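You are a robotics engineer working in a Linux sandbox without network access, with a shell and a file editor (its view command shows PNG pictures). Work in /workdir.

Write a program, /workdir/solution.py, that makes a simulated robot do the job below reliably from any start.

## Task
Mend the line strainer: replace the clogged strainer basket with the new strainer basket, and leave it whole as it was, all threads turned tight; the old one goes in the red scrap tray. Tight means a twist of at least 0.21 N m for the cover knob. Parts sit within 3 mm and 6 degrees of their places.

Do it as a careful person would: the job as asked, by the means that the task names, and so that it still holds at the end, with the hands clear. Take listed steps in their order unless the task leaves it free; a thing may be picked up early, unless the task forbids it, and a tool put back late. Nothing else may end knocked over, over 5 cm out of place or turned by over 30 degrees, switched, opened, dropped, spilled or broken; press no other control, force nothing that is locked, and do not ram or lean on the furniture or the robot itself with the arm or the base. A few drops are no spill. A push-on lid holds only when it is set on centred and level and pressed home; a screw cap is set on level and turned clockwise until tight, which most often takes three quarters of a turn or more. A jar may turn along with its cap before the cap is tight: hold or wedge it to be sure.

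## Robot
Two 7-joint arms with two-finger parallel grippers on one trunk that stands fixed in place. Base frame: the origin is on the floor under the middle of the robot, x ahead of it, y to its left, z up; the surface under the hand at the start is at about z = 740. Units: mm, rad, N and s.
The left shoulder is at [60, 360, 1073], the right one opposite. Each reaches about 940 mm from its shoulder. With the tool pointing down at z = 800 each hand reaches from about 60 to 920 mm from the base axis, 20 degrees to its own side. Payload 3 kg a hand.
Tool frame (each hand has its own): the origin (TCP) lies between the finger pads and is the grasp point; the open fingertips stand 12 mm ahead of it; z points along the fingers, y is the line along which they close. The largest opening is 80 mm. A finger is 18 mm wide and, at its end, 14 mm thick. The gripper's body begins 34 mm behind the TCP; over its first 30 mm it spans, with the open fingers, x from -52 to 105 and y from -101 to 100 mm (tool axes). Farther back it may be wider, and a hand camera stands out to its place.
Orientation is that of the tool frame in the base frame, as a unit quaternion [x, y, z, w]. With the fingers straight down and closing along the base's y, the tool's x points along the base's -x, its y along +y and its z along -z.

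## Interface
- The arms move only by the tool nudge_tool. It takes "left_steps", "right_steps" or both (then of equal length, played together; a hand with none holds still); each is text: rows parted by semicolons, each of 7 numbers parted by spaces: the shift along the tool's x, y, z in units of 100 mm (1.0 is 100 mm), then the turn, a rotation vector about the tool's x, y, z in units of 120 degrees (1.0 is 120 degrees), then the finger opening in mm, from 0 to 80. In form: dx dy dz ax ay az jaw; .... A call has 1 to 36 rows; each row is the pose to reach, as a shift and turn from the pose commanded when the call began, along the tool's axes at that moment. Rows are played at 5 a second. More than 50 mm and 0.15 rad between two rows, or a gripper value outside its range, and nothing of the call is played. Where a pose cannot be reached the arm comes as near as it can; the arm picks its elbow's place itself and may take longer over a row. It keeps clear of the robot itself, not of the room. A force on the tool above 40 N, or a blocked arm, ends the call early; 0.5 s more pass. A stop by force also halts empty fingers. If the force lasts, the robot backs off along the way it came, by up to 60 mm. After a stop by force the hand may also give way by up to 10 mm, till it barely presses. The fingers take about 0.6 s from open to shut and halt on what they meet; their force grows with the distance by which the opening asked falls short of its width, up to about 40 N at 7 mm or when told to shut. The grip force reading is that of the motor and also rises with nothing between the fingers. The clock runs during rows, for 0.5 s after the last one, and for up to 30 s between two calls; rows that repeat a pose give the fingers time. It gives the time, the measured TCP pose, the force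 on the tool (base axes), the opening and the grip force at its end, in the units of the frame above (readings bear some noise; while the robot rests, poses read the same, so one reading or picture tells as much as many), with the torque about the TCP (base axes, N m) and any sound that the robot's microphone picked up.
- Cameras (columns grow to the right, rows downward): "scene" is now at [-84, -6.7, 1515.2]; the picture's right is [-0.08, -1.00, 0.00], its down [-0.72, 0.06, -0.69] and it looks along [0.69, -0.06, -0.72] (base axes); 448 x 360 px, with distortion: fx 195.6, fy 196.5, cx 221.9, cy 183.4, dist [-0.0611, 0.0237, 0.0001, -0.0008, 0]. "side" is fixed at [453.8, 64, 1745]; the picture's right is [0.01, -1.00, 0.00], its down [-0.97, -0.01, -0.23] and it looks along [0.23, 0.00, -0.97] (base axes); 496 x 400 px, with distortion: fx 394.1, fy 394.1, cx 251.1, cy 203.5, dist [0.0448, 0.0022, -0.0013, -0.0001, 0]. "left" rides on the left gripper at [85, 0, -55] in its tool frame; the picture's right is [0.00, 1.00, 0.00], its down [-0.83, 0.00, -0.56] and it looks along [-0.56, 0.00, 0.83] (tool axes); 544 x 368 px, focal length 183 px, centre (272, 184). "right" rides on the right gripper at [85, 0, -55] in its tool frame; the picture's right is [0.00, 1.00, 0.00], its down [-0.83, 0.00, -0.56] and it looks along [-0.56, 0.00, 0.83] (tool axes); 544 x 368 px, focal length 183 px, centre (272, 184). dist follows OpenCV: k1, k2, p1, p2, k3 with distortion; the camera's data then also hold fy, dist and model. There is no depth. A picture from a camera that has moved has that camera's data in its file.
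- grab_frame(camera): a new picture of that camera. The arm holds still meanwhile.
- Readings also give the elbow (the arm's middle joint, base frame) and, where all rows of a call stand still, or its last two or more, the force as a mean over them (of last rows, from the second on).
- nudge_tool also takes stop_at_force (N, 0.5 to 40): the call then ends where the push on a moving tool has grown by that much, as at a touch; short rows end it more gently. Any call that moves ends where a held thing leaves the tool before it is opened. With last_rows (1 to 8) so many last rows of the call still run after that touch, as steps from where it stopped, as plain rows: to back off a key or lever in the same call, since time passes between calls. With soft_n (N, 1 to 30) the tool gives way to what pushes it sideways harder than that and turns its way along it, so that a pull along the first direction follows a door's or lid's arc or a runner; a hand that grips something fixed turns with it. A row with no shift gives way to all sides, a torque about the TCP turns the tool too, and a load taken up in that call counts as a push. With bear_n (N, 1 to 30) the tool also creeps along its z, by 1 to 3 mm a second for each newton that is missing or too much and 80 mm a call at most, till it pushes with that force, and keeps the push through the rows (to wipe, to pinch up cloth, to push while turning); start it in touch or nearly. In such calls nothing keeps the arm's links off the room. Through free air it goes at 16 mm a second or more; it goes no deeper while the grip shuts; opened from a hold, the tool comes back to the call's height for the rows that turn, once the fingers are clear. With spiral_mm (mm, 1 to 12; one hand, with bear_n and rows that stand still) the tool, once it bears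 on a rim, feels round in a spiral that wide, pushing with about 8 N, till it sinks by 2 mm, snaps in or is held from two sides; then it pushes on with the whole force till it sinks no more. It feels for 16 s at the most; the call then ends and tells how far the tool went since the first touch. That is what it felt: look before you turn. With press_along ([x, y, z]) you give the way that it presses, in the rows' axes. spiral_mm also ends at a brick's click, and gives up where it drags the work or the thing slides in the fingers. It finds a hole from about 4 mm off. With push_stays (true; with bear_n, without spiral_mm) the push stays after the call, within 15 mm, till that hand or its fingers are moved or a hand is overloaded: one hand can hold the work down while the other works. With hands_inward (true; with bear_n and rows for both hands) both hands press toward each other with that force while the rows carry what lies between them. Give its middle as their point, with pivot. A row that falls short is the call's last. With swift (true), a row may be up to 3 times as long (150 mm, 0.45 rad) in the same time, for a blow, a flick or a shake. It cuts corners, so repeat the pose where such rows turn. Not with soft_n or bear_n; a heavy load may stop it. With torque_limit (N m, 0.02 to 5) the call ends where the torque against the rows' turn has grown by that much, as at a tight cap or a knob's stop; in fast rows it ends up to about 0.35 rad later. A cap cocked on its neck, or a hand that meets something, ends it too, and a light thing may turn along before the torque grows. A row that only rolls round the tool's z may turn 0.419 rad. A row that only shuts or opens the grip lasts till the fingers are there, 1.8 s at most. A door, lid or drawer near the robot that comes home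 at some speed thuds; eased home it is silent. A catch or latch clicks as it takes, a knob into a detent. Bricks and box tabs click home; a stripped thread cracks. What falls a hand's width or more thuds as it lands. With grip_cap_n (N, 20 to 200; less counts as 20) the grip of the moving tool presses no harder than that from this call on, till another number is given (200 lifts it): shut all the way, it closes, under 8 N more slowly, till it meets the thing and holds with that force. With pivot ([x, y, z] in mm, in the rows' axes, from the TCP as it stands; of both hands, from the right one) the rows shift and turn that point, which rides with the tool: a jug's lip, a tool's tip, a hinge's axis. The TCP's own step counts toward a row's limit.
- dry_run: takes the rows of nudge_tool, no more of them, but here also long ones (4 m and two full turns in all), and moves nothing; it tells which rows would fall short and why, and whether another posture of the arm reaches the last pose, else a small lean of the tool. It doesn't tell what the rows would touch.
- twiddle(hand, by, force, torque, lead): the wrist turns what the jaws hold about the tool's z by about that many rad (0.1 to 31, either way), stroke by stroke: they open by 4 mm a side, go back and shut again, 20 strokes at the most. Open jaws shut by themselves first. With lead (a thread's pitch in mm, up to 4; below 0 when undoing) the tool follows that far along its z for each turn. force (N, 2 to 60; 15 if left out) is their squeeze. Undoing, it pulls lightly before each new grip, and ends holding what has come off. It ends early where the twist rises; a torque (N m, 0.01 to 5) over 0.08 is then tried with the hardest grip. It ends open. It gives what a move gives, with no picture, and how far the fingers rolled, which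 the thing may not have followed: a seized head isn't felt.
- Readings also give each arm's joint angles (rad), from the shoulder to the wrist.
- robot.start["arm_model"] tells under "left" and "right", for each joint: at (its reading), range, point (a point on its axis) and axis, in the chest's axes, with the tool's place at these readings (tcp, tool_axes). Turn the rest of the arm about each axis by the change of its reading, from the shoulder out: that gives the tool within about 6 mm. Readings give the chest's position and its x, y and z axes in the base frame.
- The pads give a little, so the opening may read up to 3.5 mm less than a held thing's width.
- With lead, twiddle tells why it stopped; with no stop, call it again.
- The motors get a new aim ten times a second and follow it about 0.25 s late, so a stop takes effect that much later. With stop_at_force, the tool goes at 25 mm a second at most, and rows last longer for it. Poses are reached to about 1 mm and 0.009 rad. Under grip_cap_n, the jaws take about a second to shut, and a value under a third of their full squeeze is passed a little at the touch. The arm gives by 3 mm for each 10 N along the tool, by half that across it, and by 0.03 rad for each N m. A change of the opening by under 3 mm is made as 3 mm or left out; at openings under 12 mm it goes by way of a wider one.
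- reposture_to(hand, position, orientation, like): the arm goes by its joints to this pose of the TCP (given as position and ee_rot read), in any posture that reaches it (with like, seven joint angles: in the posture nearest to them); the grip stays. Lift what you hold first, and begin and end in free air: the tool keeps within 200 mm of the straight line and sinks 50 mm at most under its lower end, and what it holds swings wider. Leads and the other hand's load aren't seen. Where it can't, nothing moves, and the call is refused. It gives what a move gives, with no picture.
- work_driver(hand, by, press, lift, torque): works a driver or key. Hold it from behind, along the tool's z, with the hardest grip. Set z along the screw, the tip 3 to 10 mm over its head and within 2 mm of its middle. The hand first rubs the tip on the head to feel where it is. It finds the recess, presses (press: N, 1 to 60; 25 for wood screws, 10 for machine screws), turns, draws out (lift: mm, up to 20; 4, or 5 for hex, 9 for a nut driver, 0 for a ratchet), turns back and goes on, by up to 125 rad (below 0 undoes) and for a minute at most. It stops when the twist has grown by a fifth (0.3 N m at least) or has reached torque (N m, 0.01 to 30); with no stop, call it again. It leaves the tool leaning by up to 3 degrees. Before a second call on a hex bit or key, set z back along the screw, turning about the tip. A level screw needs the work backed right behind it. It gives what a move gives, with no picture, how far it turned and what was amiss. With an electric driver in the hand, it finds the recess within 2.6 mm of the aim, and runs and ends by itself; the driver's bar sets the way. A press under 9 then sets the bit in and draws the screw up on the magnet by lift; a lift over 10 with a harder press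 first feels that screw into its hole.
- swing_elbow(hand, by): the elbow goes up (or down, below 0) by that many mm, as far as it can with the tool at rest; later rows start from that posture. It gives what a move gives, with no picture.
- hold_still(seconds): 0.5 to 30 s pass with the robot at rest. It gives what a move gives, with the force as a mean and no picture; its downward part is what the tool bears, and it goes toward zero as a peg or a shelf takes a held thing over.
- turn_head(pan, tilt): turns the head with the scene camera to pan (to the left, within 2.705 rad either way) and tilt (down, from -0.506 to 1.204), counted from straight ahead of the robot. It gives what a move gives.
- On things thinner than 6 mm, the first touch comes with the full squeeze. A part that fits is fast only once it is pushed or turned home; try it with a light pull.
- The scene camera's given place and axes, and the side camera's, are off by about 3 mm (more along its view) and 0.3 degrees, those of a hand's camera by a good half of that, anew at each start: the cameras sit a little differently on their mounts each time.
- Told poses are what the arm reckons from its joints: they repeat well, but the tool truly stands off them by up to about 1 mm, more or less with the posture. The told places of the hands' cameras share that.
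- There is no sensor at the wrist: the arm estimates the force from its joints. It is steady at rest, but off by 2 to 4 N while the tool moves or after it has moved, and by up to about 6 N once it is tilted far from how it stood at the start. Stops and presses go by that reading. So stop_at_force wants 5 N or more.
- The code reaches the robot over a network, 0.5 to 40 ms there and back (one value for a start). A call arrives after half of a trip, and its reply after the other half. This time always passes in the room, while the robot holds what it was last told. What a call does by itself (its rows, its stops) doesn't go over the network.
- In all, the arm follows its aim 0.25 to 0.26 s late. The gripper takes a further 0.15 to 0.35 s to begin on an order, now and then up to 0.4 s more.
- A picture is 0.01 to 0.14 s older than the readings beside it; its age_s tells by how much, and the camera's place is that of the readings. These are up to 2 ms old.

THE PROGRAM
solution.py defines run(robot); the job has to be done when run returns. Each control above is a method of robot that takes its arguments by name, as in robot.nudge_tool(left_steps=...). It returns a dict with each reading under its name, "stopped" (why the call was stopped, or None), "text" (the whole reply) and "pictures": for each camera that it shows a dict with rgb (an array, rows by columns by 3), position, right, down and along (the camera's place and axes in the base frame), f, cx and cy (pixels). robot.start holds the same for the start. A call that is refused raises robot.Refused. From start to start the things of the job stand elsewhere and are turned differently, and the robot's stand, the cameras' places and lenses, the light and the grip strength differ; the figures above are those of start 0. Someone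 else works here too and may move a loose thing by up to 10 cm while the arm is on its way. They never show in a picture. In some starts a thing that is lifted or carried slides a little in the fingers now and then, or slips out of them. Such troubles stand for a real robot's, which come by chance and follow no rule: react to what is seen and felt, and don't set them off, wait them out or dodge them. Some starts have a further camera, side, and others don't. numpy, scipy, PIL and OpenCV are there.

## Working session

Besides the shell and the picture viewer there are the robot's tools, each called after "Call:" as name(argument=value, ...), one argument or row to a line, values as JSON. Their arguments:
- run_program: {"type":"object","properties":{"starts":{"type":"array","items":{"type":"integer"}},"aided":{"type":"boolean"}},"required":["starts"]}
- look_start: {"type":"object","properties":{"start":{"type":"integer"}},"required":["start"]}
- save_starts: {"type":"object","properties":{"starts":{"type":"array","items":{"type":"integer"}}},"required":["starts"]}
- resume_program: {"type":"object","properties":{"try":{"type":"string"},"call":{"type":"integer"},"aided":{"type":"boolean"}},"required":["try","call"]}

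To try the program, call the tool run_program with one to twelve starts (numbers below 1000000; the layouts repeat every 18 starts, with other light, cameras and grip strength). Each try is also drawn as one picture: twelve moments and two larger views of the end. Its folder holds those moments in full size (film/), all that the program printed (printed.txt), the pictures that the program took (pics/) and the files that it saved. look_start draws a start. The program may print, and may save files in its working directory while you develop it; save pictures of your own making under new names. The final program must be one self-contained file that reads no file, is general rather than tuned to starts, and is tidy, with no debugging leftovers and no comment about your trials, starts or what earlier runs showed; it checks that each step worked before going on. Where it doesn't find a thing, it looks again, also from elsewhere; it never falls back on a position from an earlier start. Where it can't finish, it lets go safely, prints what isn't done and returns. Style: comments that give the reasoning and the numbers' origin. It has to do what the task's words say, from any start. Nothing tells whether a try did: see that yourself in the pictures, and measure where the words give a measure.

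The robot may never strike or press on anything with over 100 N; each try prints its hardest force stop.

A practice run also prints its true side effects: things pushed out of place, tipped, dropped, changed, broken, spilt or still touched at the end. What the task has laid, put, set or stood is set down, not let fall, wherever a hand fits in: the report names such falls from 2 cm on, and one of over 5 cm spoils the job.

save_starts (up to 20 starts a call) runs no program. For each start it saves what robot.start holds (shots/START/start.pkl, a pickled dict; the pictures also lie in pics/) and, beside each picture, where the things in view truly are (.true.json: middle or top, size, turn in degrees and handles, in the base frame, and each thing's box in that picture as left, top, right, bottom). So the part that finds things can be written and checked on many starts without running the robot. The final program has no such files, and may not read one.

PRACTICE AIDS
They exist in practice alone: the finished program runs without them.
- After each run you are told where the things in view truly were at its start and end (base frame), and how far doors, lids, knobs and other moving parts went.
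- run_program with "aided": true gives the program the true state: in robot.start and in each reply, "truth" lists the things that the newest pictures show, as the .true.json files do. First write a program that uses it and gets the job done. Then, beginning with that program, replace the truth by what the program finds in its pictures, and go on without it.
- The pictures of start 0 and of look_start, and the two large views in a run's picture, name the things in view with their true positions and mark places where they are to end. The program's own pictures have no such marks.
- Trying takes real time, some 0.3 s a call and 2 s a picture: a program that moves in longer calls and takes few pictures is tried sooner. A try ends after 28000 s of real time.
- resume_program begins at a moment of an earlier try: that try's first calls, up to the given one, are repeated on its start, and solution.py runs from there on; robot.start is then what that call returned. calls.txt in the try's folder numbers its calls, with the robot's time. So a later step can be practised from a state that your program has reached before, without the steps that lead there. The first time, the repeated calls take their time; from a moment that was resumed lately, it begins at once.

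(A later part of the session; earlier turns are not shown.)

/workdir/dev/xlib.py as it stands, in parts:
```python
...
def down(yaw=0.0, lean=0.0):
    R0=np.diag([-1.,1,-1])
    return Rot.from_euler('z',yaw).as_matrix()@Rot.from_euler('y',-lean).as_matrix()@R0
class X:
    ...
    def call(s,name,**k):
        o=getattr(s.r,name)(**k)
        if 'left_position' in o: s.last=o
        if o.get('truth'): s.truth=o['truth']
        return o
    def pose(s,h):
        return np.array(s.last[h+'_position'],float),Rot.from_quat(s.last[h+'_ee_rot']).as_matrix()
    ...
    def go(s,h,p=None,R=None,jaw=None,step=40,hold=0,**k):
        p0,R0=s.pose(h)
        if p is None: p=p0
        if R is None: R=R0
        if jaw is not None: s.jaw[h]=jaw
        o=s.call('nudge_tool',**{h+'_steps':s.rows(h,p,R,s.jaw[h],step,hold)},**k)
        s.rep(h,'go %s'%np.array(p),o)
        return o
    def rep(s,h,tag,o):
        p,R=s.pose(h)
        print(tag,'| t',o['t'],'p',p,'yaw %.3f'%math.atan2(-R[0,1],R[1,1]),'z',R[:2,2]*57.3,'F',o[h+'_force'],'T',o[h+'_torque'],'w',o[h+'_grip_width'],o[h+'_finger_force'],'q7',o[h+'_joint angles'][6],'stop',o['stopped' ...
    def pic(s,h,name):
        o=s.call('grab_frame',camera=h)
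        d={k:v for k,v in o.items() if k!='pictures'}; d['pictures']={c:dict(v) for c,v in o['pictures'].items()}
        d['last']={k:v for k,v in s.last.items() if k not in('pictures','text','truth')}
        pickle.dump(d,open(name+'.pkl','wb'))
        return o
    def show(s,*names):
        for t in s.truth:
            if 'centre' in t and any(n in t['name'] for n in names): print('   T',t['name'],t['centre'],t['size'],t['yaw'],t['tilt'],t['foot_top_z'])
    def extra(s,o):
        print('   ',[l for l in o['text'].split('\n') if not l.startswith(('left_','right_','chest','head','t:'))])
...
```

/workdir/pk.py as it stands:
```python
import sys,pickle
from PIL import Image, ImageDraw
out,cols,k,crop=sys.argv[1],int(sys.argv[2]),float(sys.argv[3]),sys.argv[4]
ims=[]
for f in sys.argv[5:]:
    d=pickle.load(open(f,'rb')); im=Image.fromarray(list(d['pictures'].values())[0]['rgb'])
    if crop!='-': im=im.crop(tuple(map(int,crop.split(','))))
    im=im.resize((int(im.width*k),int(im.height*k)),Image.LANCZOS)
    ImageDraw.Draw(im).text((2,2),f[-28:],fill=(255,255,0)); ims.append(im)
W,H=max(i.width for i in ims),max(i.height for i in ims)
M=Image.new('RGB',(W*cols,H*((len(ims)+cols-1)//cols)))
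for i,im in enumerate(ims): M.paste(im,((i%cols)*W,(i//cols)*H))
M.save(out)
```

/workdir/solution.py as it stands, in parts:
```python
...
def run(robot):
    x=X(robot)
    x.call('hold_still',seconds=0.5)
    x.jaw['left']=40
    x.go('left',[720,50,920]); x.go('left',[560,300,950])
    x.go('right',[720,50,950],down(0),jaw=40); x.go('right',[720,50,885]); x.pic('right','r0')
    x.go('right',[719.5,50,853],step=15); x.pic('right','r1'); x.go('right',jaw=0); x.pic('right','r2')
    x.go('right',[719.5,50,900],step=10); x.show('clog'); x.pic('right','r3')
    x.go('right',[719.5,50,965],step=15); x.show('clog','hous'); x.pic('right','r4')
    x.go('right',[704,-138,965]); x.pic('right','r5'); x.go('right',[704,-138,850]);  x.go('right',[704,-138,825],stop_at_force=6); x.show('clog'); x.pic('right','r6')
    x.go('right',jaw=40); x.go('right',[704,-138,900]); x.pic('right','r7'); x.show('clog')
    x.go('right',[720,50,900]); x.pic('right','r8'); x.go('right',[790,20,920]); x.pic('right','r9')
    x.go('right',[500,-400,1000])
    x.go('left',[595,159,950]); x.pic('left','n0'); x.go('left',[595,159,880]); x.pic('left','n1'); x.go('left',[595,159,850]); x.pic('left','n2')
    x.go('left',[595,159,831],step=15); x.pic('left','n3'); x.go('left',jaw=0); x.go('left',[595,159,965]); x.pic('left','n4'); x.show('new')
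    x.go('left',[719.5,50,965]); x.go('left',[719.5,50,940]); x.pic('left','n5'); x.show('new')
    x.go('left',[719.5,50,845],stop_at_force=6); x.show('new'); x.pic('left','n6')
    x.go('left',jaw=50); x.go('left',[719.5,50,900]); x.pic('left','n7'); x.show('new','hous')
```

Call:
resume_program(
  try="004_start0",
  call=73,
  aided=true,
)

```text
start 0: the program ran to its end; ended at 472 s after 46 calls; force stops 0; side effects: none; picture: runs/005_start0/film.png
truly, at the start (base frame, mm): new strainer basket middle [595.0, 159.0, 789.0], turned 168.0 degrees; strainer cover middle [720.0, 50.0, 853.0], turned -90.0 degrees; cover knob middle [720.0, 108.0, 852.0], turned -90.0 degrees; cover knob middle [720.0, -8.0, 852.0], turned -90.0 degrees; red scrap tray top [704.0, -138.0, 744.0], turned -111.0 degrees; red scrap tray middle [704.0, -138.0, 755.0], turned -111.0 degrees; strainer housing middle [720.0, 50.0, 799.0], turned -90.0 degrees
truly, at the end (base frame, mm): new strainer basket middle [720.0, 50.0, 811.0], turned 168.0 degrees; strainer cover middle [739.0, 299.0, 757.0], turned -90.0 degrees; cover knob middle [640.0, 279.0, 749.0], turned -91.0 degrees; cover knob middle [641.0, 351.0, 749.0], turned -91.0 degrees; clogged strainer basket middle [704.0, -139.0, 793.0], turned -90.0 degrees; red scrap tray top [704.0, -138.0, 744.0], turned -111.0 degrees; strainer housing middle [719.0, 50.0, 799.0], turned -90.0 degrees; red scrap tray middle [704.0, -138.0, 755.0], turned -111.0 degrees; leaflet middle [1069.0, 49.0, 873.0], turned -87.0 degrees
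, -0.5, 0.1] T [-0.02, 0.09, -0.03] w 39.5 0.1 q7 0.517 stop None []
go [ 500 -400 1000] | t 456.4 p [ 499.5 -400.1  999.7] yaw 0.002 z [0.23 0.11] F [0.3, 0.6, 0.2] T [-0.04, 0.09, 0.08] w 39.5 0.0 q7 -0.066 stop None []
go [595 159 950] | t 457.7 p [594.7 158.4 949.7] yaw 0.006 z [-0.12  0.34] F [-0.2, -1.3, 0.2] T [0.03, -0.05, -0.12] w 39.8 0.1 q7 0.38 stop None []
go [595 159 880] | t 458.6 p [595.1 159.3 880.6] yaw 0.006 z [-0.    0.23] F [0.0, -1.0, 0.5] T [0.24, 0.0, 0.06] w 39.8 0.1 q7 0.38 stop None []
go [595 159 850] | t 459.4 p [595.8 158.6 849.9] yaw 0.006 z [-0.    0.23] F [0.2, -3.3, 0.9] T [0.38, -0.04, 0.02] w 39.8 0.0 q7 0.384 stop None []
go [595 159 831] | t 460.3 p [594.2 158.9 831. ] yaw 0.006 z [-0.    0.23] F [0.3, -1.3, 2.2] T [0.09, 0.08, -0.07] w 39.8 0.2 q7 0.387 stop None []
go [594.2 158.9 831. ] | t 461.4 p [594.2 158.9 831. ] yaw 0.006 z [-0.    0.23] F [0.3, -1.2, 2.1] T [0.08, 0.08, -0.07] w 13.2 40.0 q7 0.387 stop None []
go [595 159 965] | t 462.7 p [595.2 159.7 964.8] yaw 0.006 z [-0.12  0.23] F [0.7, -1.0, -1.3] T [0.05, -0.02, -0.12] w 13.5 39.6 q7 0.374 stop None []
   T new strainer basket [596.0, 160.0, 923.0] [42.0, 42.0, 99.0] 168.0 0 [874.0, 973.0]
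go [719.5  50.  965. ] | t 464.2 p [719.7  50.  965.2] yaw 0.006 z [-0.12  0.23] F [0.2, -1.8, -0.7] T [0.12, -0.14, 0.15] w 13.2 40.0 q7 0.468 stop None []
go [719.5  50.  940. ] | t 465.1 p [719.5  49.5 939.8] yaw 0.006 z [-0.    0.23] F [0.5, -0.6, 0.6] T [0.09, -0.09, 0.08] w 13.2 39.7 q7 0.469 stop None []
   T new strainer basket [720.0, 49.0, 898.0] [42.0, 42.0, 99.0] 168.0 0 [849.0, 948.0]
go [719.5  50.  845. ] | t 469.5 p [719.9  50.1 853. ] yaw 0.006 z [-0.    0.23] F [1.2, -1.1, 0.3] T [0.04, 0.13, -0.08] w 13.2 40.2 q7 0.473 stop stopped in row 3 (left hand): the force on the tool changed by as much as was asked; the commanded pose now lies on the row's line, as far along as the tool got []
   T new strainer basket [720.0, 50.0, 812.0] [42.0, 42.0, 99.0] 168.0 0 [762.0, 861.0]
go [719.9  50.1 853. ] | t 470.7 p [719.8  50.1 852.9] yaw 0.006 z [-0.    0.23] F [1.2, -1.4, 0.0] T [0.03, 0.12, -0.06] w 50.2 0.0 q7 0.473 stop None []
go [719.5  50.  900. ] | t 471.6 p [718.7  50.1 899.7] yaw 0.006 z [-0.    0.23] F [1.3, -1.4, 0.6] T [0.14, -0.01, 0.08] w 50.2 0.1 q7 0.471 stop None []
   T new strainer basket [720.0, 50.0, 811.0] [42.0, 42.0, 99.0] 168.0 0 [762.0, 861.0]
   T strainer housing [719.0, 50.0, 799.0] [150.0, 110.0, 118.0] -90.0 0 [740.0, 858.0]
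```

```bash
cd /workdir; cut -c1-200 runs/005_start0/printed.txt | head -22; tail -2 runs/005_start0/calls.txt; R=runs/005_start0; python3 pk.py v/a.png 3 2 122,60,422,300 $R/{r2,r4,r5,r7,r8,n0,n1,n3,n4,n5,n6,n7}.pkl
```

```text
go [720  50 920] | t 432.4 p [720.3  50.5 920.2] yaw 0.006 z [-0.    0.23] F [0.9, -1.6, 0.8] T [0.19, 0.09, -0.05] w 39.8 0.1 q7 0.454 stop None []
go [560 300 950] | t 434.6 p [560.4 300.7 949. ] yaw 0.004 z [0.11 0.  ] F [-0.3, -2.1, -0.5] T [0.16, -0.18, 0.18] w 39.8 0.1 q7 0.119 stop None []
go [720  50 950] | t 437.6 p [719.6  49.5 950.5] yaw -0.002 z [-0.11 -0.11] F [-0.4, -0.5, 1.0] T [0.05, 0.0, 0.11] w 40.0 0.1 q7 0.597 stop None []
go [720  50 885] | t 438.6 p [720.5  50.9 885.7] yaw -0.000 z [0.   0.11] F [-0.3, -0.8, 0.8] T [0.12, 0.02, 0.15] w 40.0 0.0 q7 0.6 stop None []
go [719.5  50.  853. ] | t 439.7 p [719.2  49.5 852.6] yaw -0.000 z [0. 0.] F [-0.1, 0.8, 1.3] T [-0.15, 0.05, 0.1] w 40.0 0.1 q7 0.6 stop None []
go [719.2  49.5 852.6] | t 440.8 p [719.2  49.4 852.1] yaw -0.000 z [0. 0.] F [0.0, 0.9, 0.3] T [-0.18, 0.07, 0.13] w 13.5 40.0 q7 0.6 stop None []
go [719.5  50.  900. ] | t 442.3 p [719.9  49.8 900. ] yaw -0.000 z [0. 0.] F [0.2, -0.4, -0.9] T [-0.05, 0.05, 0.07] w 13.5 39.4 q7 0.597 stop None []
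   T clogged strainer basket [720.0, 50.0, 859.0] [42.0, 42.0, 99.0] -90.0 0 [810.0, 909.0]
go [719.5  50.  965. ] | t 443.8 p [719.2  50.4 965.4] yaw -0.000 z [0. 0.] F [0.2, -0.2, -0.6] T [-0.02, 0.1, 0.05] w 13.5 39.7 q7 0.593 stop None []
   T clogged strainer basket [719.0, 50.0, 925.0] [42.0, 42.0, 99.0] -90.0 0 [875.0, 974.0]
   T strainer housing [719.0, 50.0, 799.0] [150.0, 110.0, 118.0] -90.0 0 [740.0, 858.0]
go [ 704 -138  965] | t 445.4 p [ 703.8 -137.5  964.6] yaw -0.000 z [0.   0.11] F [0.7, -0.1, 0.0] T [0.01, 0.18, 0.11] w 13.5 40.0 q7 0.361 stop None []
go [ 704 -138  850] | t 446.5 p [ 704.3 -138.6  850.5] yaw 0.000 z [0.11 0.11] F [-0.8, 0.2, 0.1] T [-0.02, -0.15, 0.14] w 13.5 40.1 q7 0.372 stop None []
go [ 704 -138  825] | t 448.1 p [ 704.8 -138.9  834.2] yaw -0.000 z [0.11 0.  ] F [-1.4, -0.6, -0.5] T [-0.01, -0.26, 0.2] w 13.5 39.5 q7 0.374 stop stopped in row 1 (right hand): the force on the too
   T clogged strainer basket [705.0, -139.0, 793.0] [42.0, 42.0, 99.0] -90.0 0 [744.0, 843.0]
go [ 704.8 -138.9  834.2] | t 449.2 p [ 703.7 -138.8  834. ] yaw -0.000 z [0.11 0.  ] F [-1.0, -0.1, -0.6] T [0.06, -0.18, 0.12] w 39.5 0.1 q7 0.374 stop None []
go [ 704 -138  900] | t 450.1 p [ 704.9 -137.5  899.8] yaw -0.000 z [0.11 0.  ] F [-0.2, -1.2, -0.2] T [0.02, 0.07, 0.13] w 39.5 0.1 q7 0.368 stop None []
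   T clogged strainer basket [704.0, -139.0, 793.0] [42.0, 42.0, 99.0] -90.0 0 [744.0, 843.0]
go [720  50 900] | t 451.7 p [719.4  50.3 900.1] yaw -0.000 z [ 0.   -0.11] F [-0.1, 0.3, 0.1] T [-0.14, -0.1, 0.14] w 39.5 0.1 q7 0.595 stop None []
go [790  20 920] | t 452.8 p [766.1  29.  913.6] yaw -0.000 z [0.11 0.  ] F [-0.8, -0.5, 0.1] T [-0.02, 0.09, -0.03] w 39.5 0.1 q7 0.517 stop None []
go [ 500 -400 1000] | t 456.4 p [ 499.5 -400.1  999.7] yaw 0.002 z [0.23 0.11] F [0.3, 0.6, 0.2] T [-0.04, 0.09, 0.08] w 39.5 0.0 q7 -0.066 stop None []
go [595 159 950] | t 457.7 p [594.7 158.4 949.7] yaw 0.006 z [-0.12  0.34] F [-0.2, -1.3, 0.2] T [0.03, -0.05, -0.12] w 39.8 0.1 q7 0.38 stop None []
118 471.6 s nudge_tool
119 471.6 s grab_frame
```

View /workdir/v/a.png

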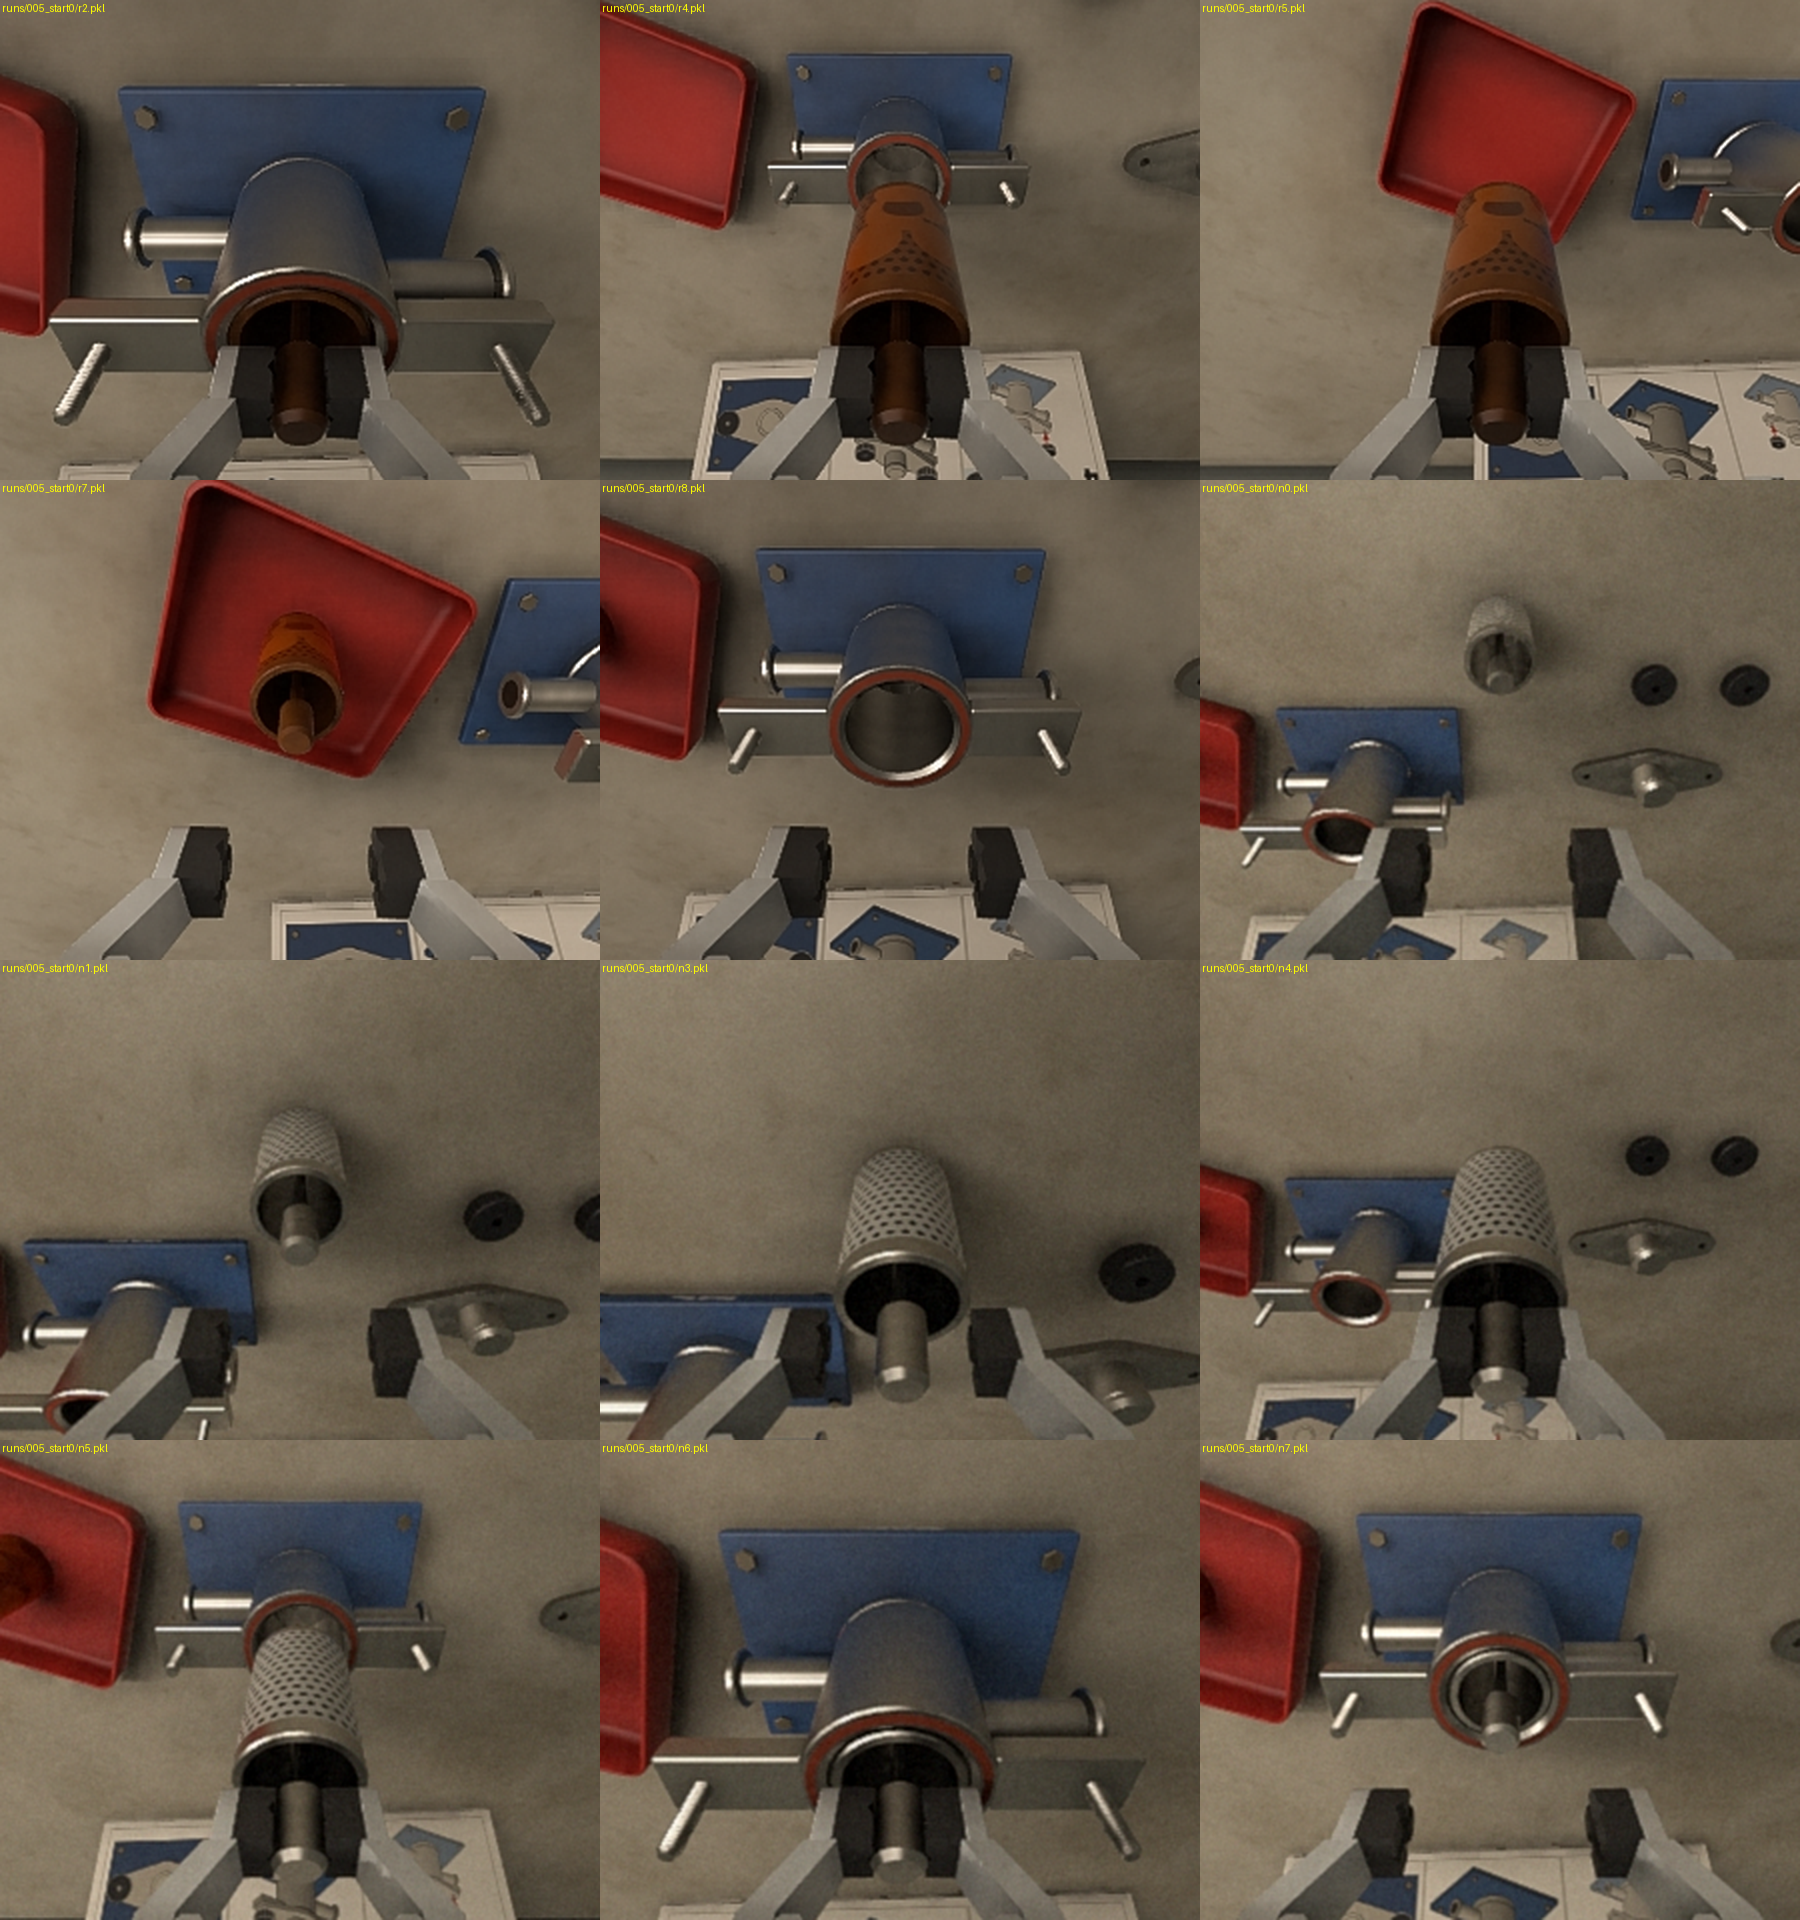

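```bash
cd /workdir; cat > dev/e1.py <<'E'
def run(robot):
    x=X(robot)
    x.call('hold_still',seconds=0.5)
    x.jaw['left']=50
    x.go('left',[739.5,299.5,900]); x.go('left',[739.5,299.5,790]); x.go('left',[739.5,299.5,766],step=8); x.go('left',[739.5,299.5,766],jaw=0)
    x.go('left',[739.5,299.5,910]); x.show('cover'); x.go('left',[720,50,910]); x.go('left',[720,50,892],step=6); x.pic('left','c0'); x.show('strainer cover')
    x.go('left',[720,50,855],stop_at_force=6); x.show('strainer cover','hous');  x.pic('left','c1')
    x.go('left',jaw=46); x.go('left',[720,50,900]); x.show('strainer cover','hous')
    for (kx,ky),sy in (((640,279.5),108),((641,351),-8)):
        x.go('left',[kx,ky,900],down(0)); x.go('left',[kx,ky,775]); x.go('left',[kx,ky,755],step=8); x.go('left',[kx,ky,755],jaw=0)
        x.go('left',[kx,ky,900]); x.go('left',[720,sy,900]); x.go('left',[720,sy,880],step=7); x.show('knob'); x.pic('left','k0')
        x.go('left',[720,sy,855],stop_at_force=6); x.show('knob'); x.pic('left','k1')
        for i in range(6):
            o=x.call('twiddle',hand='left',by=31,force=30,lead=1.0,torque=0.35)
            x.extra(o); x.rep('left','tw',o)
            x.pic('left','tw%d'%i); x.show('knob','hous')
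            if o['stopped']: break
        x.jaw['left']=46
        p,R=x.pose('left'); x.go('left',p+[0,0,45]); x.show('knob')
E
cat dev/xlib.py dev/e1.py > solution.py
```

```text
(no output)
```

Call:
resume_program(
  try="005_start0",
  call=118,
  aided=true,
)

```text
start 0: the program ran to its end; ended at 905 s after 47 calls; force stops 0; side effects: none; picture: runs/006_start0/film.png
truly, at the start (base frame, mm): new strainer basket middle [595.0, 159.0, 789.0], turned 168.0 degrees; strainer cover middle [720.0, 50.0, 853.0], turned -90.0 degrees; cover knob middle [720.0, 108.0, 852.0], turned -90.0 degrees; cover knob middle [720.0, -8.0, 852.0], turned -90.0 degrees; red scrap tray top [704.0, -138.0, 744.0], turned -111.0 degrees; red scrap tray middle [704.0, -138.0, 755.0], turned -111.0 degrees; strainer housing middle [720.0, 50.0, 799.0], turned -90.0 degrees
truly, at the end (base frame, mm): strainer cover middle [719.0, 52.0, 853.0], turned -90.0 degrees; cover knob middle [718.0, 110.0, 852.0], turned 12.0 degrees; cover knob middle [719.0, -6.0, 852.0], turned -122.0 degrees; clogged strainer basket middle [704.0, -139.0, 793.0], turned -90.0 degrees; red scrap tray top [704.0, -138.0, 744.0], turned -111.0 degrees; strainer housing middle [719.0, 52.0, 799.0], turned -89.0 degrees; red scrap tray middle [704.0, -138.0, 755.0], turned -111.0 degrees; leaflet middle [1069.0, 49.0, 873.0], turned -87.0 degrees
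F [0.2, -0.7, 1.2] T [0.02, 0.03, 0.05] w 31.0 40.7 q7 0.532 stop None []
   T cover knob [719.0, 108.0, 852.0] [32.0, 32.0, 18.0] 11.0 0 [843.0, 861.0]
   T cover knob [720.0, -8.0, 873.0] [32.0, 32.0, 18.0] -91.0 0 [864.0, 882.0]
go [720  -8 855] | t 691.9 p [719.3  -8.  863.6] yaw 0.000 z [0.11 0.11] F [0.1, -1.4, 1.0] T [0.18, -0.02, 0.08] w 31.0 39.9 q7 0.532 stop stopped in row 1 (left hand): the force on the tool changed by as much as was asked; the commanded pose now lies on the row's line, as far along as the tool got []
   T cover knob [719.0, 108.0, 852.0] [32.0, 32.0, 18.0] 11.0 0 [843.0, 861.0]
   T cover knob [719.0, -8.0, 858.0] [32.0, 32.0, 18.0] -91.0 0 [849.0, 867.0]
    ['fingers rolled: 19.897', 'strokes: 7']
tw | t 758.9 p [719.4  -7.6 860.1] yaw 2.090 z [ 0.24 -0.27] F [-0.3, -0.6, 0.2] T [-0.05, -0.1, -0.13] w 48.5 0.1 q7 -3.409 stop None []
   T cover knob [719.0, 108.0, 852.0] [32.0, 32.0, 18.0] 11.0 0 [843.0, 861.0]
   T cover knob [719.0, -8.0, 855.0] [32.0, 32.0, 18.0] -151.0 0 [846.0, 864.0]
   T strainer housing [719.0, 50.0, 799.0] [150.0, 110.0, 118.0] -90.0 0 [740.0, 858.0]
    ['fingers rolled: 9.425', 'strokes: 4']
tw | t 833.1 p [719.4  -5.9 859.8] yaw 2.094 z [-0.1   0.06] F [-0.6, -0.9, 1.1] T [0.01, -0.19, -0.09] w 80.0 0.0 q7 -3.407 stop None []
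   T cover knob [718.0, 110.0, 852.0] [32.0, 32.0, 18.0] 11.0 0 [843.0, 861.0]
   T cover knob [719.0, -6.0, 853.0] [32.0, 32.0, 18.0] 29.0 0 [844.0, 862.0]
   T strainer housing [718.0, 52.0, 799.0] [150.0, 110.0, 118.0] -89.0 0 [740.0, 858.0]
    ['stopped: the force on the tool changed by as much as was asked; the commanded pose is now the measured one', 'fingers rolled: 8.587', 'strokes: 4']
tw | t 904.3 p [719.8  -5.3 882.6] yaw -2.921 z [-0.11 -0.01] F [-0.7, -1.4, 0.6] T [0.18, -0.11, -0.03] w 80.0 0.0 q7 -2.222 stop the force on the tool changed by as much as was asked; the commanded pose is now the measured one []
   T cover knob [718.0, 110.0, 852.0] [32.0, 32.0, 18.0] 12.0 0 [843.0, 861.0]
   T cover knob [719.0, -6.0, 852.0] [32.0, 32.0, 18.0] -122.0 0 [843.0, 861.0]
   T strainer housing [719.0, 52.0, 799.0] [150.0, 110.0, 118.0] -89.0 0 [740.0, 858.0]
go [719.8  -5.3 927.6] | t 905.2 p [718.7  -5.2 926.4] yaw -2.921 z [ 0.01 -0.11] F [1.0, -2.5, -0.3] T [0.08, -0.03, 0.2] w 46.0 0.1 q7 -2.231 stop None []
   T cover knob [718.0, 110.0, 852.0] [32.0, 32.0, 18.0] 12.0 0 [843.0, 861.0]
   T cover knob [719.0, -6.0, 852.0] [32.0, 32.0, 18.0] -122.0 0 [843.0, 861.0]
```

```bash
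cd /workdir; cut -c1-210 runs/006_start0/printed.txt | grep -v "641.0, 351"
```

```text
go [739.5 299.5 900. ] | t 474.5 p [739.2 299.3 900.3] yaw 0.004 z [0. 0.] F [1.7, -1.9, -0.5] T [0.28, 0.08, 0.21] w 50.2 0.1 q7 0.096 stop None []
go [739.5 299.5 790. ] | t 475.6 p [739.5 299.8 790.1] yaw 0.006 z [-0.    0.23] F [0.3, -1.3, 0.6] T [0.29, -0.05, -0.01] w 50.2 0.1 q7 0.099 stop None []
go [739.5 299.5 766. ] | t 476.9 p [739.4 299.9 766. ] yaw 0.006 z [-0.    0.23] F [-0.3, -0.9, 1.7] T [0.19, 0.13, 0.02] w 50.2 0.0 q7 0.099 stop None []
go [739.5 299.5 766. ] | t 478.5 p [739.5 299.2 765.7] yaw 0.006 z [-0.    0.11] F [-1.1, -1.9, 2.4] T [-0.21, 0.29, -0.06] w 33.8 40.3 q7 0.099 stop None []
go [739.5 299.5 910. ] | t 479.9 p [739.7 299.4 910.3] yaw 0.006 z [-0.12  0.23] F [-1.0, -1.1, -2.5] T [0.25, 0.04, 0.1] w 33.8 40.4 q7 0.099 stop None []
   T strainer cover [739.0, 299.0, 901.0] [142.0, 58.0, 34.0] -90.0 0 [884.0, 919.0]
   T cover knob [640.0, 279.0, 749.0] [32.0, 32.0, 18.0] -91.0 0 [740.0, 758.0]
go [720  50 910] | t 481.8 p [719.3  50.1 909.3] yaw 0.006 z [-0.    0.34] F [-0.1, -2.0, -2.5] T [0.32, -0.16, 0.13] w 33.8 40.3 q7 0.475 stop None []
go [720  50 892] | t 482.9 p [719.8  49.7 892.5] yaw 0.006 z [-0.    0.23] F [0.6, -1.2, -1.8] T [0.06, 0.11, -0.02] w 33.8 39.6 q7 0.473 stop None []
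   T strainer cover [720.0, 50.0, 884.0] [142.0, 58.0, 34.0] -90.0 0 [866.0, 901.0]
go [720  50 855] | t 485.1 p [720.3  49.8 861.9] yaw 0.006 z [-0.    0.11] F [-0.2, -1.8, -1.9] T [0.02, -0.16, -0.08] w 33.8 39.6 q7 0.475 stop stopped in row 1 (left hand): the force on the tool changed by as
   T strainer cover [720.0, 50.0, 853.0] [142.0, 58.0, 34.0] -90.0 0 [836.0, 870.0]
   T strainer housing [719.0, 50.0, 799.0] [150.0, 110.0, 118.0] -90.0 0 [740.0, 858.0]
go [720.3  49.8 861.9] | t 486.2 p [720.4  49.8 862. ] yaw 0.006 z [-0.    0.11] F [-0.3, -2.0, 0.7] T [0.09, -0.19, -0.06] w 45.8 0.1 q7 0.475 stop None []
go [720  50 900] | t 486.9 p [720.   50.3 898.6] yaw 0.006 z [-0.11  0.11] F [0.2, -1.5, -0.6] T [0.09, 0.08, 0.02] w 45.8 0.0 q7 0.473 stop None []
   T strainer cover [720.0, 50.0, 853.0] [142.0, 58.0, 34.0] -90.0 0 [836.0, 870.0]
   T strainer housing [719.0, 50.0, 799.0] [150.0, 110.0, 118.0] -90.0 0 [740.0, 858.0]
go [640.  279.5 900. ] | t 488.8 p [639.6 279.3 901.7] yaw 0.002 z [ 0.23 -0.11] F [0.1, -1.9, 0.3] T [0.01, -0.16, 0.01] w 45.8 0.0 q7 0.141 stop None []
go [640.  279.5 775. ] | t 490.1 p [640.6 279.6 775. ] yaw 0.004 z [0.23 0.  ] F [-1.9, -2.4, 0.2] T [0.22, -0.17, 0.15] w 45.8 0.0 q7 0.147 stop None []
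go [640.  279.5 755. ] | t 491.2 p [639.8 279.6 755.2] yaw 0.004 z [0.23 0.  ] F [0.8, -1.0, 0.6] T [0.16, 0.08, -0.14] w 45.8 0.1 q7 0.147 stop None []
go [640.  279.5 755. ] | t 492.3 p [639.8 279.7 754.7] yaw 0.004 z [0.23 0.  ] F [0.8, -1.0, 0.4] T [0.1, 0.07, -0.09] w 31.0 39.5 q7 0.147 stop None []
go [640.  279.5 900. ] | t 493.6 p [640.5 280.1 899.5] yaw 0.004 z [0.11 0.  ] F [0.7, -1.1, -0.3] T [0.05, -0.04, -0.06] w 31.0 40.1 q7 0.145 stop None []
go [720 108 900] | t 495.1 p [719.2 107.3 900.7] yaw 0.004 z [0.23 0.12] F [-0.2, -1.4, 0.4] T [0.31, -0.15, 0.13] w 31.0 39.7 q7 0.396 stop None []
go [720 108 880] | t 496.2 p [719.8 107.8 879.3] yaw 0.004 z [0.23 0.  ] F [-0.6, -0.9, 0.7] T [0.04, -0.08, 0.02] w 31.0 40.6 q7 0.394 stop None []
   T cover knob [720.0, 108.0, 873.0] [32.0, 32.0, 18.0] -91.0 0 [864.0, 882.0]
go [720 108 855] | t 497.4 p [719.6 107.7 871. ] yaw 0.004 z [0.23 0.  ] F [0.0, -0.3, 0.3] T [0.26, 0.07, -0.05] w 31.0 40.0 q7 0.394 stop stopped in row 1 (left hand): the force on the tool changed by as much
   T cover knob [720.0, 108.0, 865.0] [32.0, 32.0, 18.0] -91.0 0 [856.0, 874.0]
    ['fingers rolled: 19.722', 'strokes: 7']
tw | t 564.1 p [719.3 107.6 868.4] yaw 2.259 z [ 0.31 -0.15] F [0.8, -1.7, 0.9] T [-0.01, 0.17, 0.16] w 48.0 0.1 q7 -3.323 stop None []
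   T cover knob [719.0, 108.0, 855.0] [32.0, 32.0, 18.0] -142.0 0 [846.0, 864.0]
   T strainer housing [719.0, 50.0, 799.0] [150.0, 110.0, 118.0] -90.0 0 [740.0, 858.0]
    ['fingers rolled: 15.708', 'strokes: 6']
tw | t 629.3 p [719.8 107.9 866.7] yaw 2.244 z [ 0.16 -0.2 ] F [-0.5, -1.5, -0.5] T [0.16, -0.11, -0.08] w 48.0 0.1 q7 -3.339 stop None []
   T cover knob [719.0, 108.0, 853.0] [32.0, 32.0, 18.0] 37.0 0 [844.0, 862.0]
   T strainer housing [719.0, 50.0, 799.0] [150.0, 110.0, 118.0] -90.0 0 [740.0, 858.0]
    ['fingers rolled: 6.789', 'strokes: 5', 'stopped: the twist at the wrist rose to the torque asked for']
tw | t 677.5 p [719.2 108.3 865.8] yaw -0.603 z [ 0.69 -0.09] F [-0.5, -1.4, -0.4] T [0.06, -0.07, 0.22] w 48.5 0.0 q7 -0.183 stop the twist at the wrist rose to the torque asked for []
   T cover knob [719.0, 108.0, 852.0] [32.0, 32.0, 18.0] 11.0 0 [843.0, 861.0]
   T strainer housing [719.0, 50.0, 799.0] [150.0, 110.0, 118.0] -90.0 0 [740.0, 858.0]
go [719.2 108.3 910.8] | t 678.4 p [719.3 108.3 911. ] yaw -0.603 z [ 0.69 -0.09] F [0.0, -1.6, 0.9] T [0.31, 0.06, 0.01] w 45.5 0.2 q7 -0.187 stop None []
   T cover knob [719.0, 108.0, 852.0] [32.0, 32.0, 18.0] 11.0 0 [843.0, 861.0]
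go [641 351 900] | t 680.3 p [641.  350.8 900.2] yaw 0.002 z [ 0.   -0.23] F [0.5, -2.9, 0.0] T [0.31, -0.09, -0.08] w 45.5 0.2 q7 -0.003 stop None []
go [641 351 775] | t 681.6 p [641.2 351.6 775.3] yaw 0.000 z [0.11 0.11] F [0.8, -1.3, -0.2] T [0.01, -0.06, -0.02] w 45.5 0.1 q7 -0.014 stop None []
go [641 351 755] | t 682.7 p [640.9 350.6 754.8] yaw -0.000 z [0.   0.11] F [0.7, -1.9, 0.1] T [0.26, 0.08, 0.06] w 45.5 0.0 q7 -0.012 stop None []
go [641 351 755] | t 683.8 p [640.9 350.9 754.8] yaw -0.000 z [0.   0.11] F [0.6, -1.2, 0.1] T [0.13, 0.11, 0.14] w 31.0 39.9 q7 -0.014 stop None []
go [641 351 900] | t 685.2 p [640.4 352.2 900.1] yaw -0.000 z [0.   0.11] F [0.2, -2.0, 0.0] T [0.26, -0.06, 0.16] w 31.0 40.5 q7 -0.002 stop None []
go [720  -8 900] | t 688.5 p [720.9  -7.8 900.9] yaw -0.000 z [0.   0.11] F [0.2, -1.5, -1.2] T [0.17, 0.07, -0.12] w 31.0 39.6 q7 0.531 stop None []
go [720  -8 880] | t 690.4 p [720.1  -8.1 878.5] yaw -0.000 z [0.   0.11] F [0.2, -0.7, 1.2] T [0.02, 0.03, 0.05] w 31.0 40.7 q7 0.532 stop None []
   T cover knob [719.0, 108.0, 852.0] [32.0, 32.0, 18.0] 11.0 0 [843.0, 861.0]
   T cover knob [720.0, -8.0, 873.0] [32.0, 32.0, 18.0] -91.0 0 [864.0, 882.0]
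go [720  -8 855] | t 691.9 p [719.3  -8.  863.6] yaw 0.000 z [0.11 0.11] F [0.1, -1.4, 1.0] T [0.18, -0.02, 0.08] w 31.0 39.9 q7 0.532 stop stopped in row 1 (left hand): the force on the tool changed by as much
   T cover knob [719.0, 108.0, 852.0] [32.0, 32.0, 18.0] 11.0 0 [843.0, 861.0]
   T cover knob [719.0, -8.0, 858.0] [32.0, 32.0, 18.0] -91.0 0 [849.0, 867.0]
    ['fingers rolled: 19.897', 'strokes: 7']
tw | t 758.9 p [719.4  -7.6 860.1] yaw 2.090 z [ 0.24 -0.27] F [-0.3, -0.6, 0.2] T [-0.05, -0.1, -0.13] w 48.5 0.1 q7 -3.409 stop None []
   T cover knob [719.0, 108.0, 852.0] [32.0, 32.0, 18.0] 11.0 0 [843.0, 861.0]
   T cover knob [719.0, -8.0, 855.0] [32.0, 32.0, 18.0] -151.0 0 [846.0, 864.0]
   T strainer housing [719.0, 50.0, 799.0] [150.0, 110.0, 118.0] -90.0 0 [740.0, 858.0]
    ['fingers rolled: 9.425', 'strokes: 4']
tw | t 833.1 p [719.4  -5.9 859.8] yaw 2.094 z [-0.1   0.06] F [-0.6, -0.9, 1.1] T [0.01, -0.19, -0.09] w 80.0 0.0 q7 -3.407 stop None []
   T cover knob [718.0, 110.0, 852.0] [32.0, 32.0, 18.0] 11.0 0 [843.0, 861.0]
   T cover knob [719.0, -6.0, 853.0] [32.0, 32.0, 18.0] 29.0 0 [844.0, 862.0]
   T strainer housing [718.0, 52.0, 799.0] [150.0, 110.0, 118.0] -89.0 0 [740.0, 858.0]
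    ['stopped: the force on the tool changed by as much as was asked; the commanded pose is now the measured one', 'fingers rolled: 8.587', 'strokes: 4']
tw | t 904.3 p [719.8  -5.3 882.6] yaw -2.921 z [-0.11 -0.01] F [-0.7, -1.4, 0.6] T [0.18, -0.11, -0.03] w 80.0 0.0 q7 -2.222 stop the force on the tool changed by as much as was asked; the commanded pose is no
   T cover knob [718.0, 110.0, 852.0] [32.0, 32.0, 18.0] 12.0 0 [843.0, 861.0]
   T cover knob [719.0, -6.0, 852.0] [32.0, 32.0, 18.0] -122.0 0 [843.0, 861.0]
   T strainer housing [719.0, 52.0, 799.0] [150.0, 110.0, 118.0] -89.0 0 [740.0, 858.0]
go [719.8  -5.3 927.6] | t 905.2 p [718.7  -5.2 926.4] yaw -2.921 z [ 0.01 -0.11] F [1.0, -2.5, -0.3] T [0.08, -0.03, 0.2] w 46.0 0.1 q7 -2.231 stop None []
   T cover knob [718.0, 110.0, 852.0] [32.0, 32.0, 18.0] 12.0 0 [843.0, 861.0]
   T cover knob [719.0, -6.0, 852.0] [32.0, 32.0, 18.0] -122.0 0 [843.0, 861.0]
```

```bash
cd /workdir; grep -n twiddle runs/006_start0/calls.txt; python3 - <<'E'
s=open('dev/xlib.py').read()
s+='''
    def roll(s,h,a,jaw,step=0.4,hold=0,**k):
        n=max(1,int(math.ceil(abs(a)/step)))
        rows=['0 0 0 0 0 %.5f %g'%(a*i/n/(2*np.pi/3),jaw) for i in range(1,n+1)]
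        rows+=[rows[-1]]*hold
        s.jaw[h]=jaw
        o=s.call('nudge_tool',**{h+'_steps':'; '.join(rows)},**k)
        return o
'''
open('dev/xlib.py','w').write(s)
E
cat > dev/e1.py <<'E'
def run(robot):
    x=X(robot); h='left'
    o=x.call('hold_still',seconds=0.5); print(o['text'])
    x.jaw['left']=44
    p,R=x.pose(h)
    x.go(h,[719.3,108,858.5],jaw=44)
    o=x.roll(h,0,0); x.rep(h,'shut',o)
    o=x.roll(h,4.4,0,torque_limit=0.2); x.rep(h,'roll',o); x.pic(h,'a'); x.show('knob','hous')
    o=x.roll(h,0,42); x.rep(h,'open',o)
    o=x.roll(h,-4.2,42); x.rep(h,'back',o)
    o=x.roll(h,0,0); x.rep(h,'shut',o)
    for i in range(45):
        o=x.roll(h,0.08,0,hold=3); x.rep(h,'r',o); 
        if i%3==0: x.pic(h,'a'); x.show('knob','hous')
        x.extra(o) if 'sound' in o['text'] else 0
E
cat dev/xlib.py dev/e1.py > solution.py
```

```text
14:14 73.0 s twiddle
16:16 136.5 s twiddle
18:18 196.7 s twiddle
37:37 276.5 s twiddle
39:39 340.2 s twiddle
41:41 401.6 s twiddle
142:142 564.1 s twiddle
144:144 629.3 s twiddle
146:146 677.5 s twiddle
159:159 758.9 s twiddle
161:161 833.1 s twiddle
163:163 904.3 s twiddle
```

Call:
resume_program(
  try="006_start0",
  call=144,
  aided=true,
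)

```text
start 0: the program ran to its end; ended at 699 s after 68 calls; force stops 0; side effects: strainer knob0 is still touched; picture: runs/007_start0/film.png
truly, at the start (base frame, mm): new strainer basket middle [595.0, 159.0, 789.0], turned 168.0 degrees; strainer cover middle [720.0, 50.0, 853.0], turned -90.0 degrees; cover knob middle [720.0, 108.0, 852.0], turned -90.0 degrees; cover knob middle [720.0, -8.0, 852.0], turned -90.0 degrees; red scrap tray top [704.0, -138.0, 744.0], turned -111.0 degrees; red scrap tray middle [704.0, -138.0, 755.0], turned -111.0 degrees; strainer housing middle [720.0, 50.0, 799.0], turned -90.0 degrees
truly, at the end (base frame, mm): strainer cover middle [720.0, 52.0, 853.0], turned -90.0 degrees; cover knob middle [720.0, 110.0, 852.0], turned 156.0 degrees; cover knob middle [641.0, 351.0, 749.0], turned -91.0 degrees; clogged strainer basket middle [704.0, -139.0, 793.0], turned -90.0 degrees; red scrap tray top [704.0, -138.0, 744.0], turned -111.0 degrees; strainer housing middle [719.0, 52.0, 799.0], turned -90.0 degrees; red scrap tray middle [704.0, -138.0, 755.0], turned -111.0 degrees; leaflet middle [1069.0, 49.0, 873.0], turned -87.0 degrees
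.0 39.9 q7 -2.168 stop None []
   T cover knob [718.0, 110.0, 852.0] [32.0, 32.0, 18.0] -153.0 0 [843.0, 861.0]
   T cover knob [641.0, 351.0, 749.0] [32.0, 32.0, 18.0] -91.0 0 [740.0, 758.0]
   T strainer housing [719.0, 52.0, 799.0] [150.0, 110.0, 118.0] -90.0 0 [740.0, 858.0]
r | t 686.3 p [717.6 110.  857.5] yaw 3.098 z [0.23 0.22] F [-7.4, 2.2, -0.5] T [0.36, 0.11, 0.09] w 31.0 40.3 q7 -2.246 stop None []
r | t 687.6 p [717.6 110.2 857.5] yaw 3.018 z [0.36 0.21] F [-8.5, 1.7, -0.2] T [0.5, -0.24, 0.1] w 31.0 40.6 q7 -2.327 stop None []
r | t 688.9 p [717.6 110.3 857.5] yaw 2.939 z [0.25 0.2 ] F [-8.3, 3.7, 0.2] T [0.49, -0.15, 0.06] w 31.0 40.0 q7 -2.405 stop None []
   T cover knob [719.0, 110.0, 852.0] [32.0, 32.0, 18.0] -167.0 0 [843.0, 861.0]
   T cover knob [641.0, 351.0, 749.0] [32.0, 32.0, 18.0] -91.0 0 [740.0, 758.0]
   T strainer housing [719.0, 52.0, 799.0] [150.0, 110.0, 118.0] -90.0 0 [740.0, 858.0]
r | t 690.2 p [717.7 110.4 857.5] yaw 2.859 z [0.28 0.31] F [-7.1, 1.5, 0.8] T [0.37, -0.23, -0.13] w 31.0 40.5 q7 -2.485 stop None []
r | t 691.5 p [717.6 110.5 857.5] yaw 2.777 z [0.31 0.41] F [-7.8, 4.2, 0.2] T [0.48, -0.2, 0.0] w 31.0 40.4 q7 -2.566 stop None []
r | t 692.8 p [717.7 110.6 857.5] yaw 2.694 z [0.35 0.51] F [-9.0, 4.0, -1.0] T [0.47, -0.13, 0.01] w 31.0 40.2 q7 -2.646 stop None []
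   T cover knob [719.0, 110.0, 852.0] [32.0, 32.0, 18.0] 179.0 0 [843.0, 861.0]
   T cover knob [641.0, 351.0, 749.0] [32.0, 32.0, 18.0] -91.0 0 [740.0, 758.0]
   T strainer housing [719.0, 52.0, 799.0] [150.0, 110.0, 118.0] -90.0 0 [740.0, 858.0]
r | t 694.2 p [717.8 110.7 857.4] yaw 2.622 z [0.4  0.61] F [-8.0, 4.5, -0.3] T [0.42, -0.16, 0.14] w 31.0 40.4 q7 -2.721 stop None []
r | t 695.5 p [718.1 110.9 857.5] yaw 2.539 z [0.46 0.34] F [-8.6, 3.7, 0.0] T [0.47, -0.12, 0.07] w 31.0 39.9 q7 -2.805 stop None []
r | t 696.8 p [718.3 111.1 857.2] yaw 2.456 z [0.44 0.21] F [-8.6, 5.3, 1.5] T [0.31, -0.33, -0.12] w 31.0 40.1 q7 -2.887 stop None []
   T cover knob [719.0, 110.0, 852.0] [32.0, 32.0, 18.0] 165.0 0 [843.0, 861.0]
   T cover knob [641.0, 351.0, 749.0] [32.0, 32.0, 18.0] -91.0 0 [740.0, 758.0]
   T strainer housing [719.0, 52.0, 799.0] [150.0, 110.0, 118.0] -90.0 0 [740.0, 858.0]
r | t 698.1 p [718.5 111.2 857.2] yaw 2.382 z [0.55 0.15] F [-4.9, 1.9, -0.1] T [0.5, -0.04, 0.05] w 31.0 40.0 q7 -2.96 stop None []
r | t 699.4 p [718.6 111.3 857.2] yaw 2.295 z [ 0.62 -0.03] F [-5.7, 3.1, 0.7] T [0.21, -0.24, 0.0] w 31.0 39.8 q7 -3.046 stop None []
```

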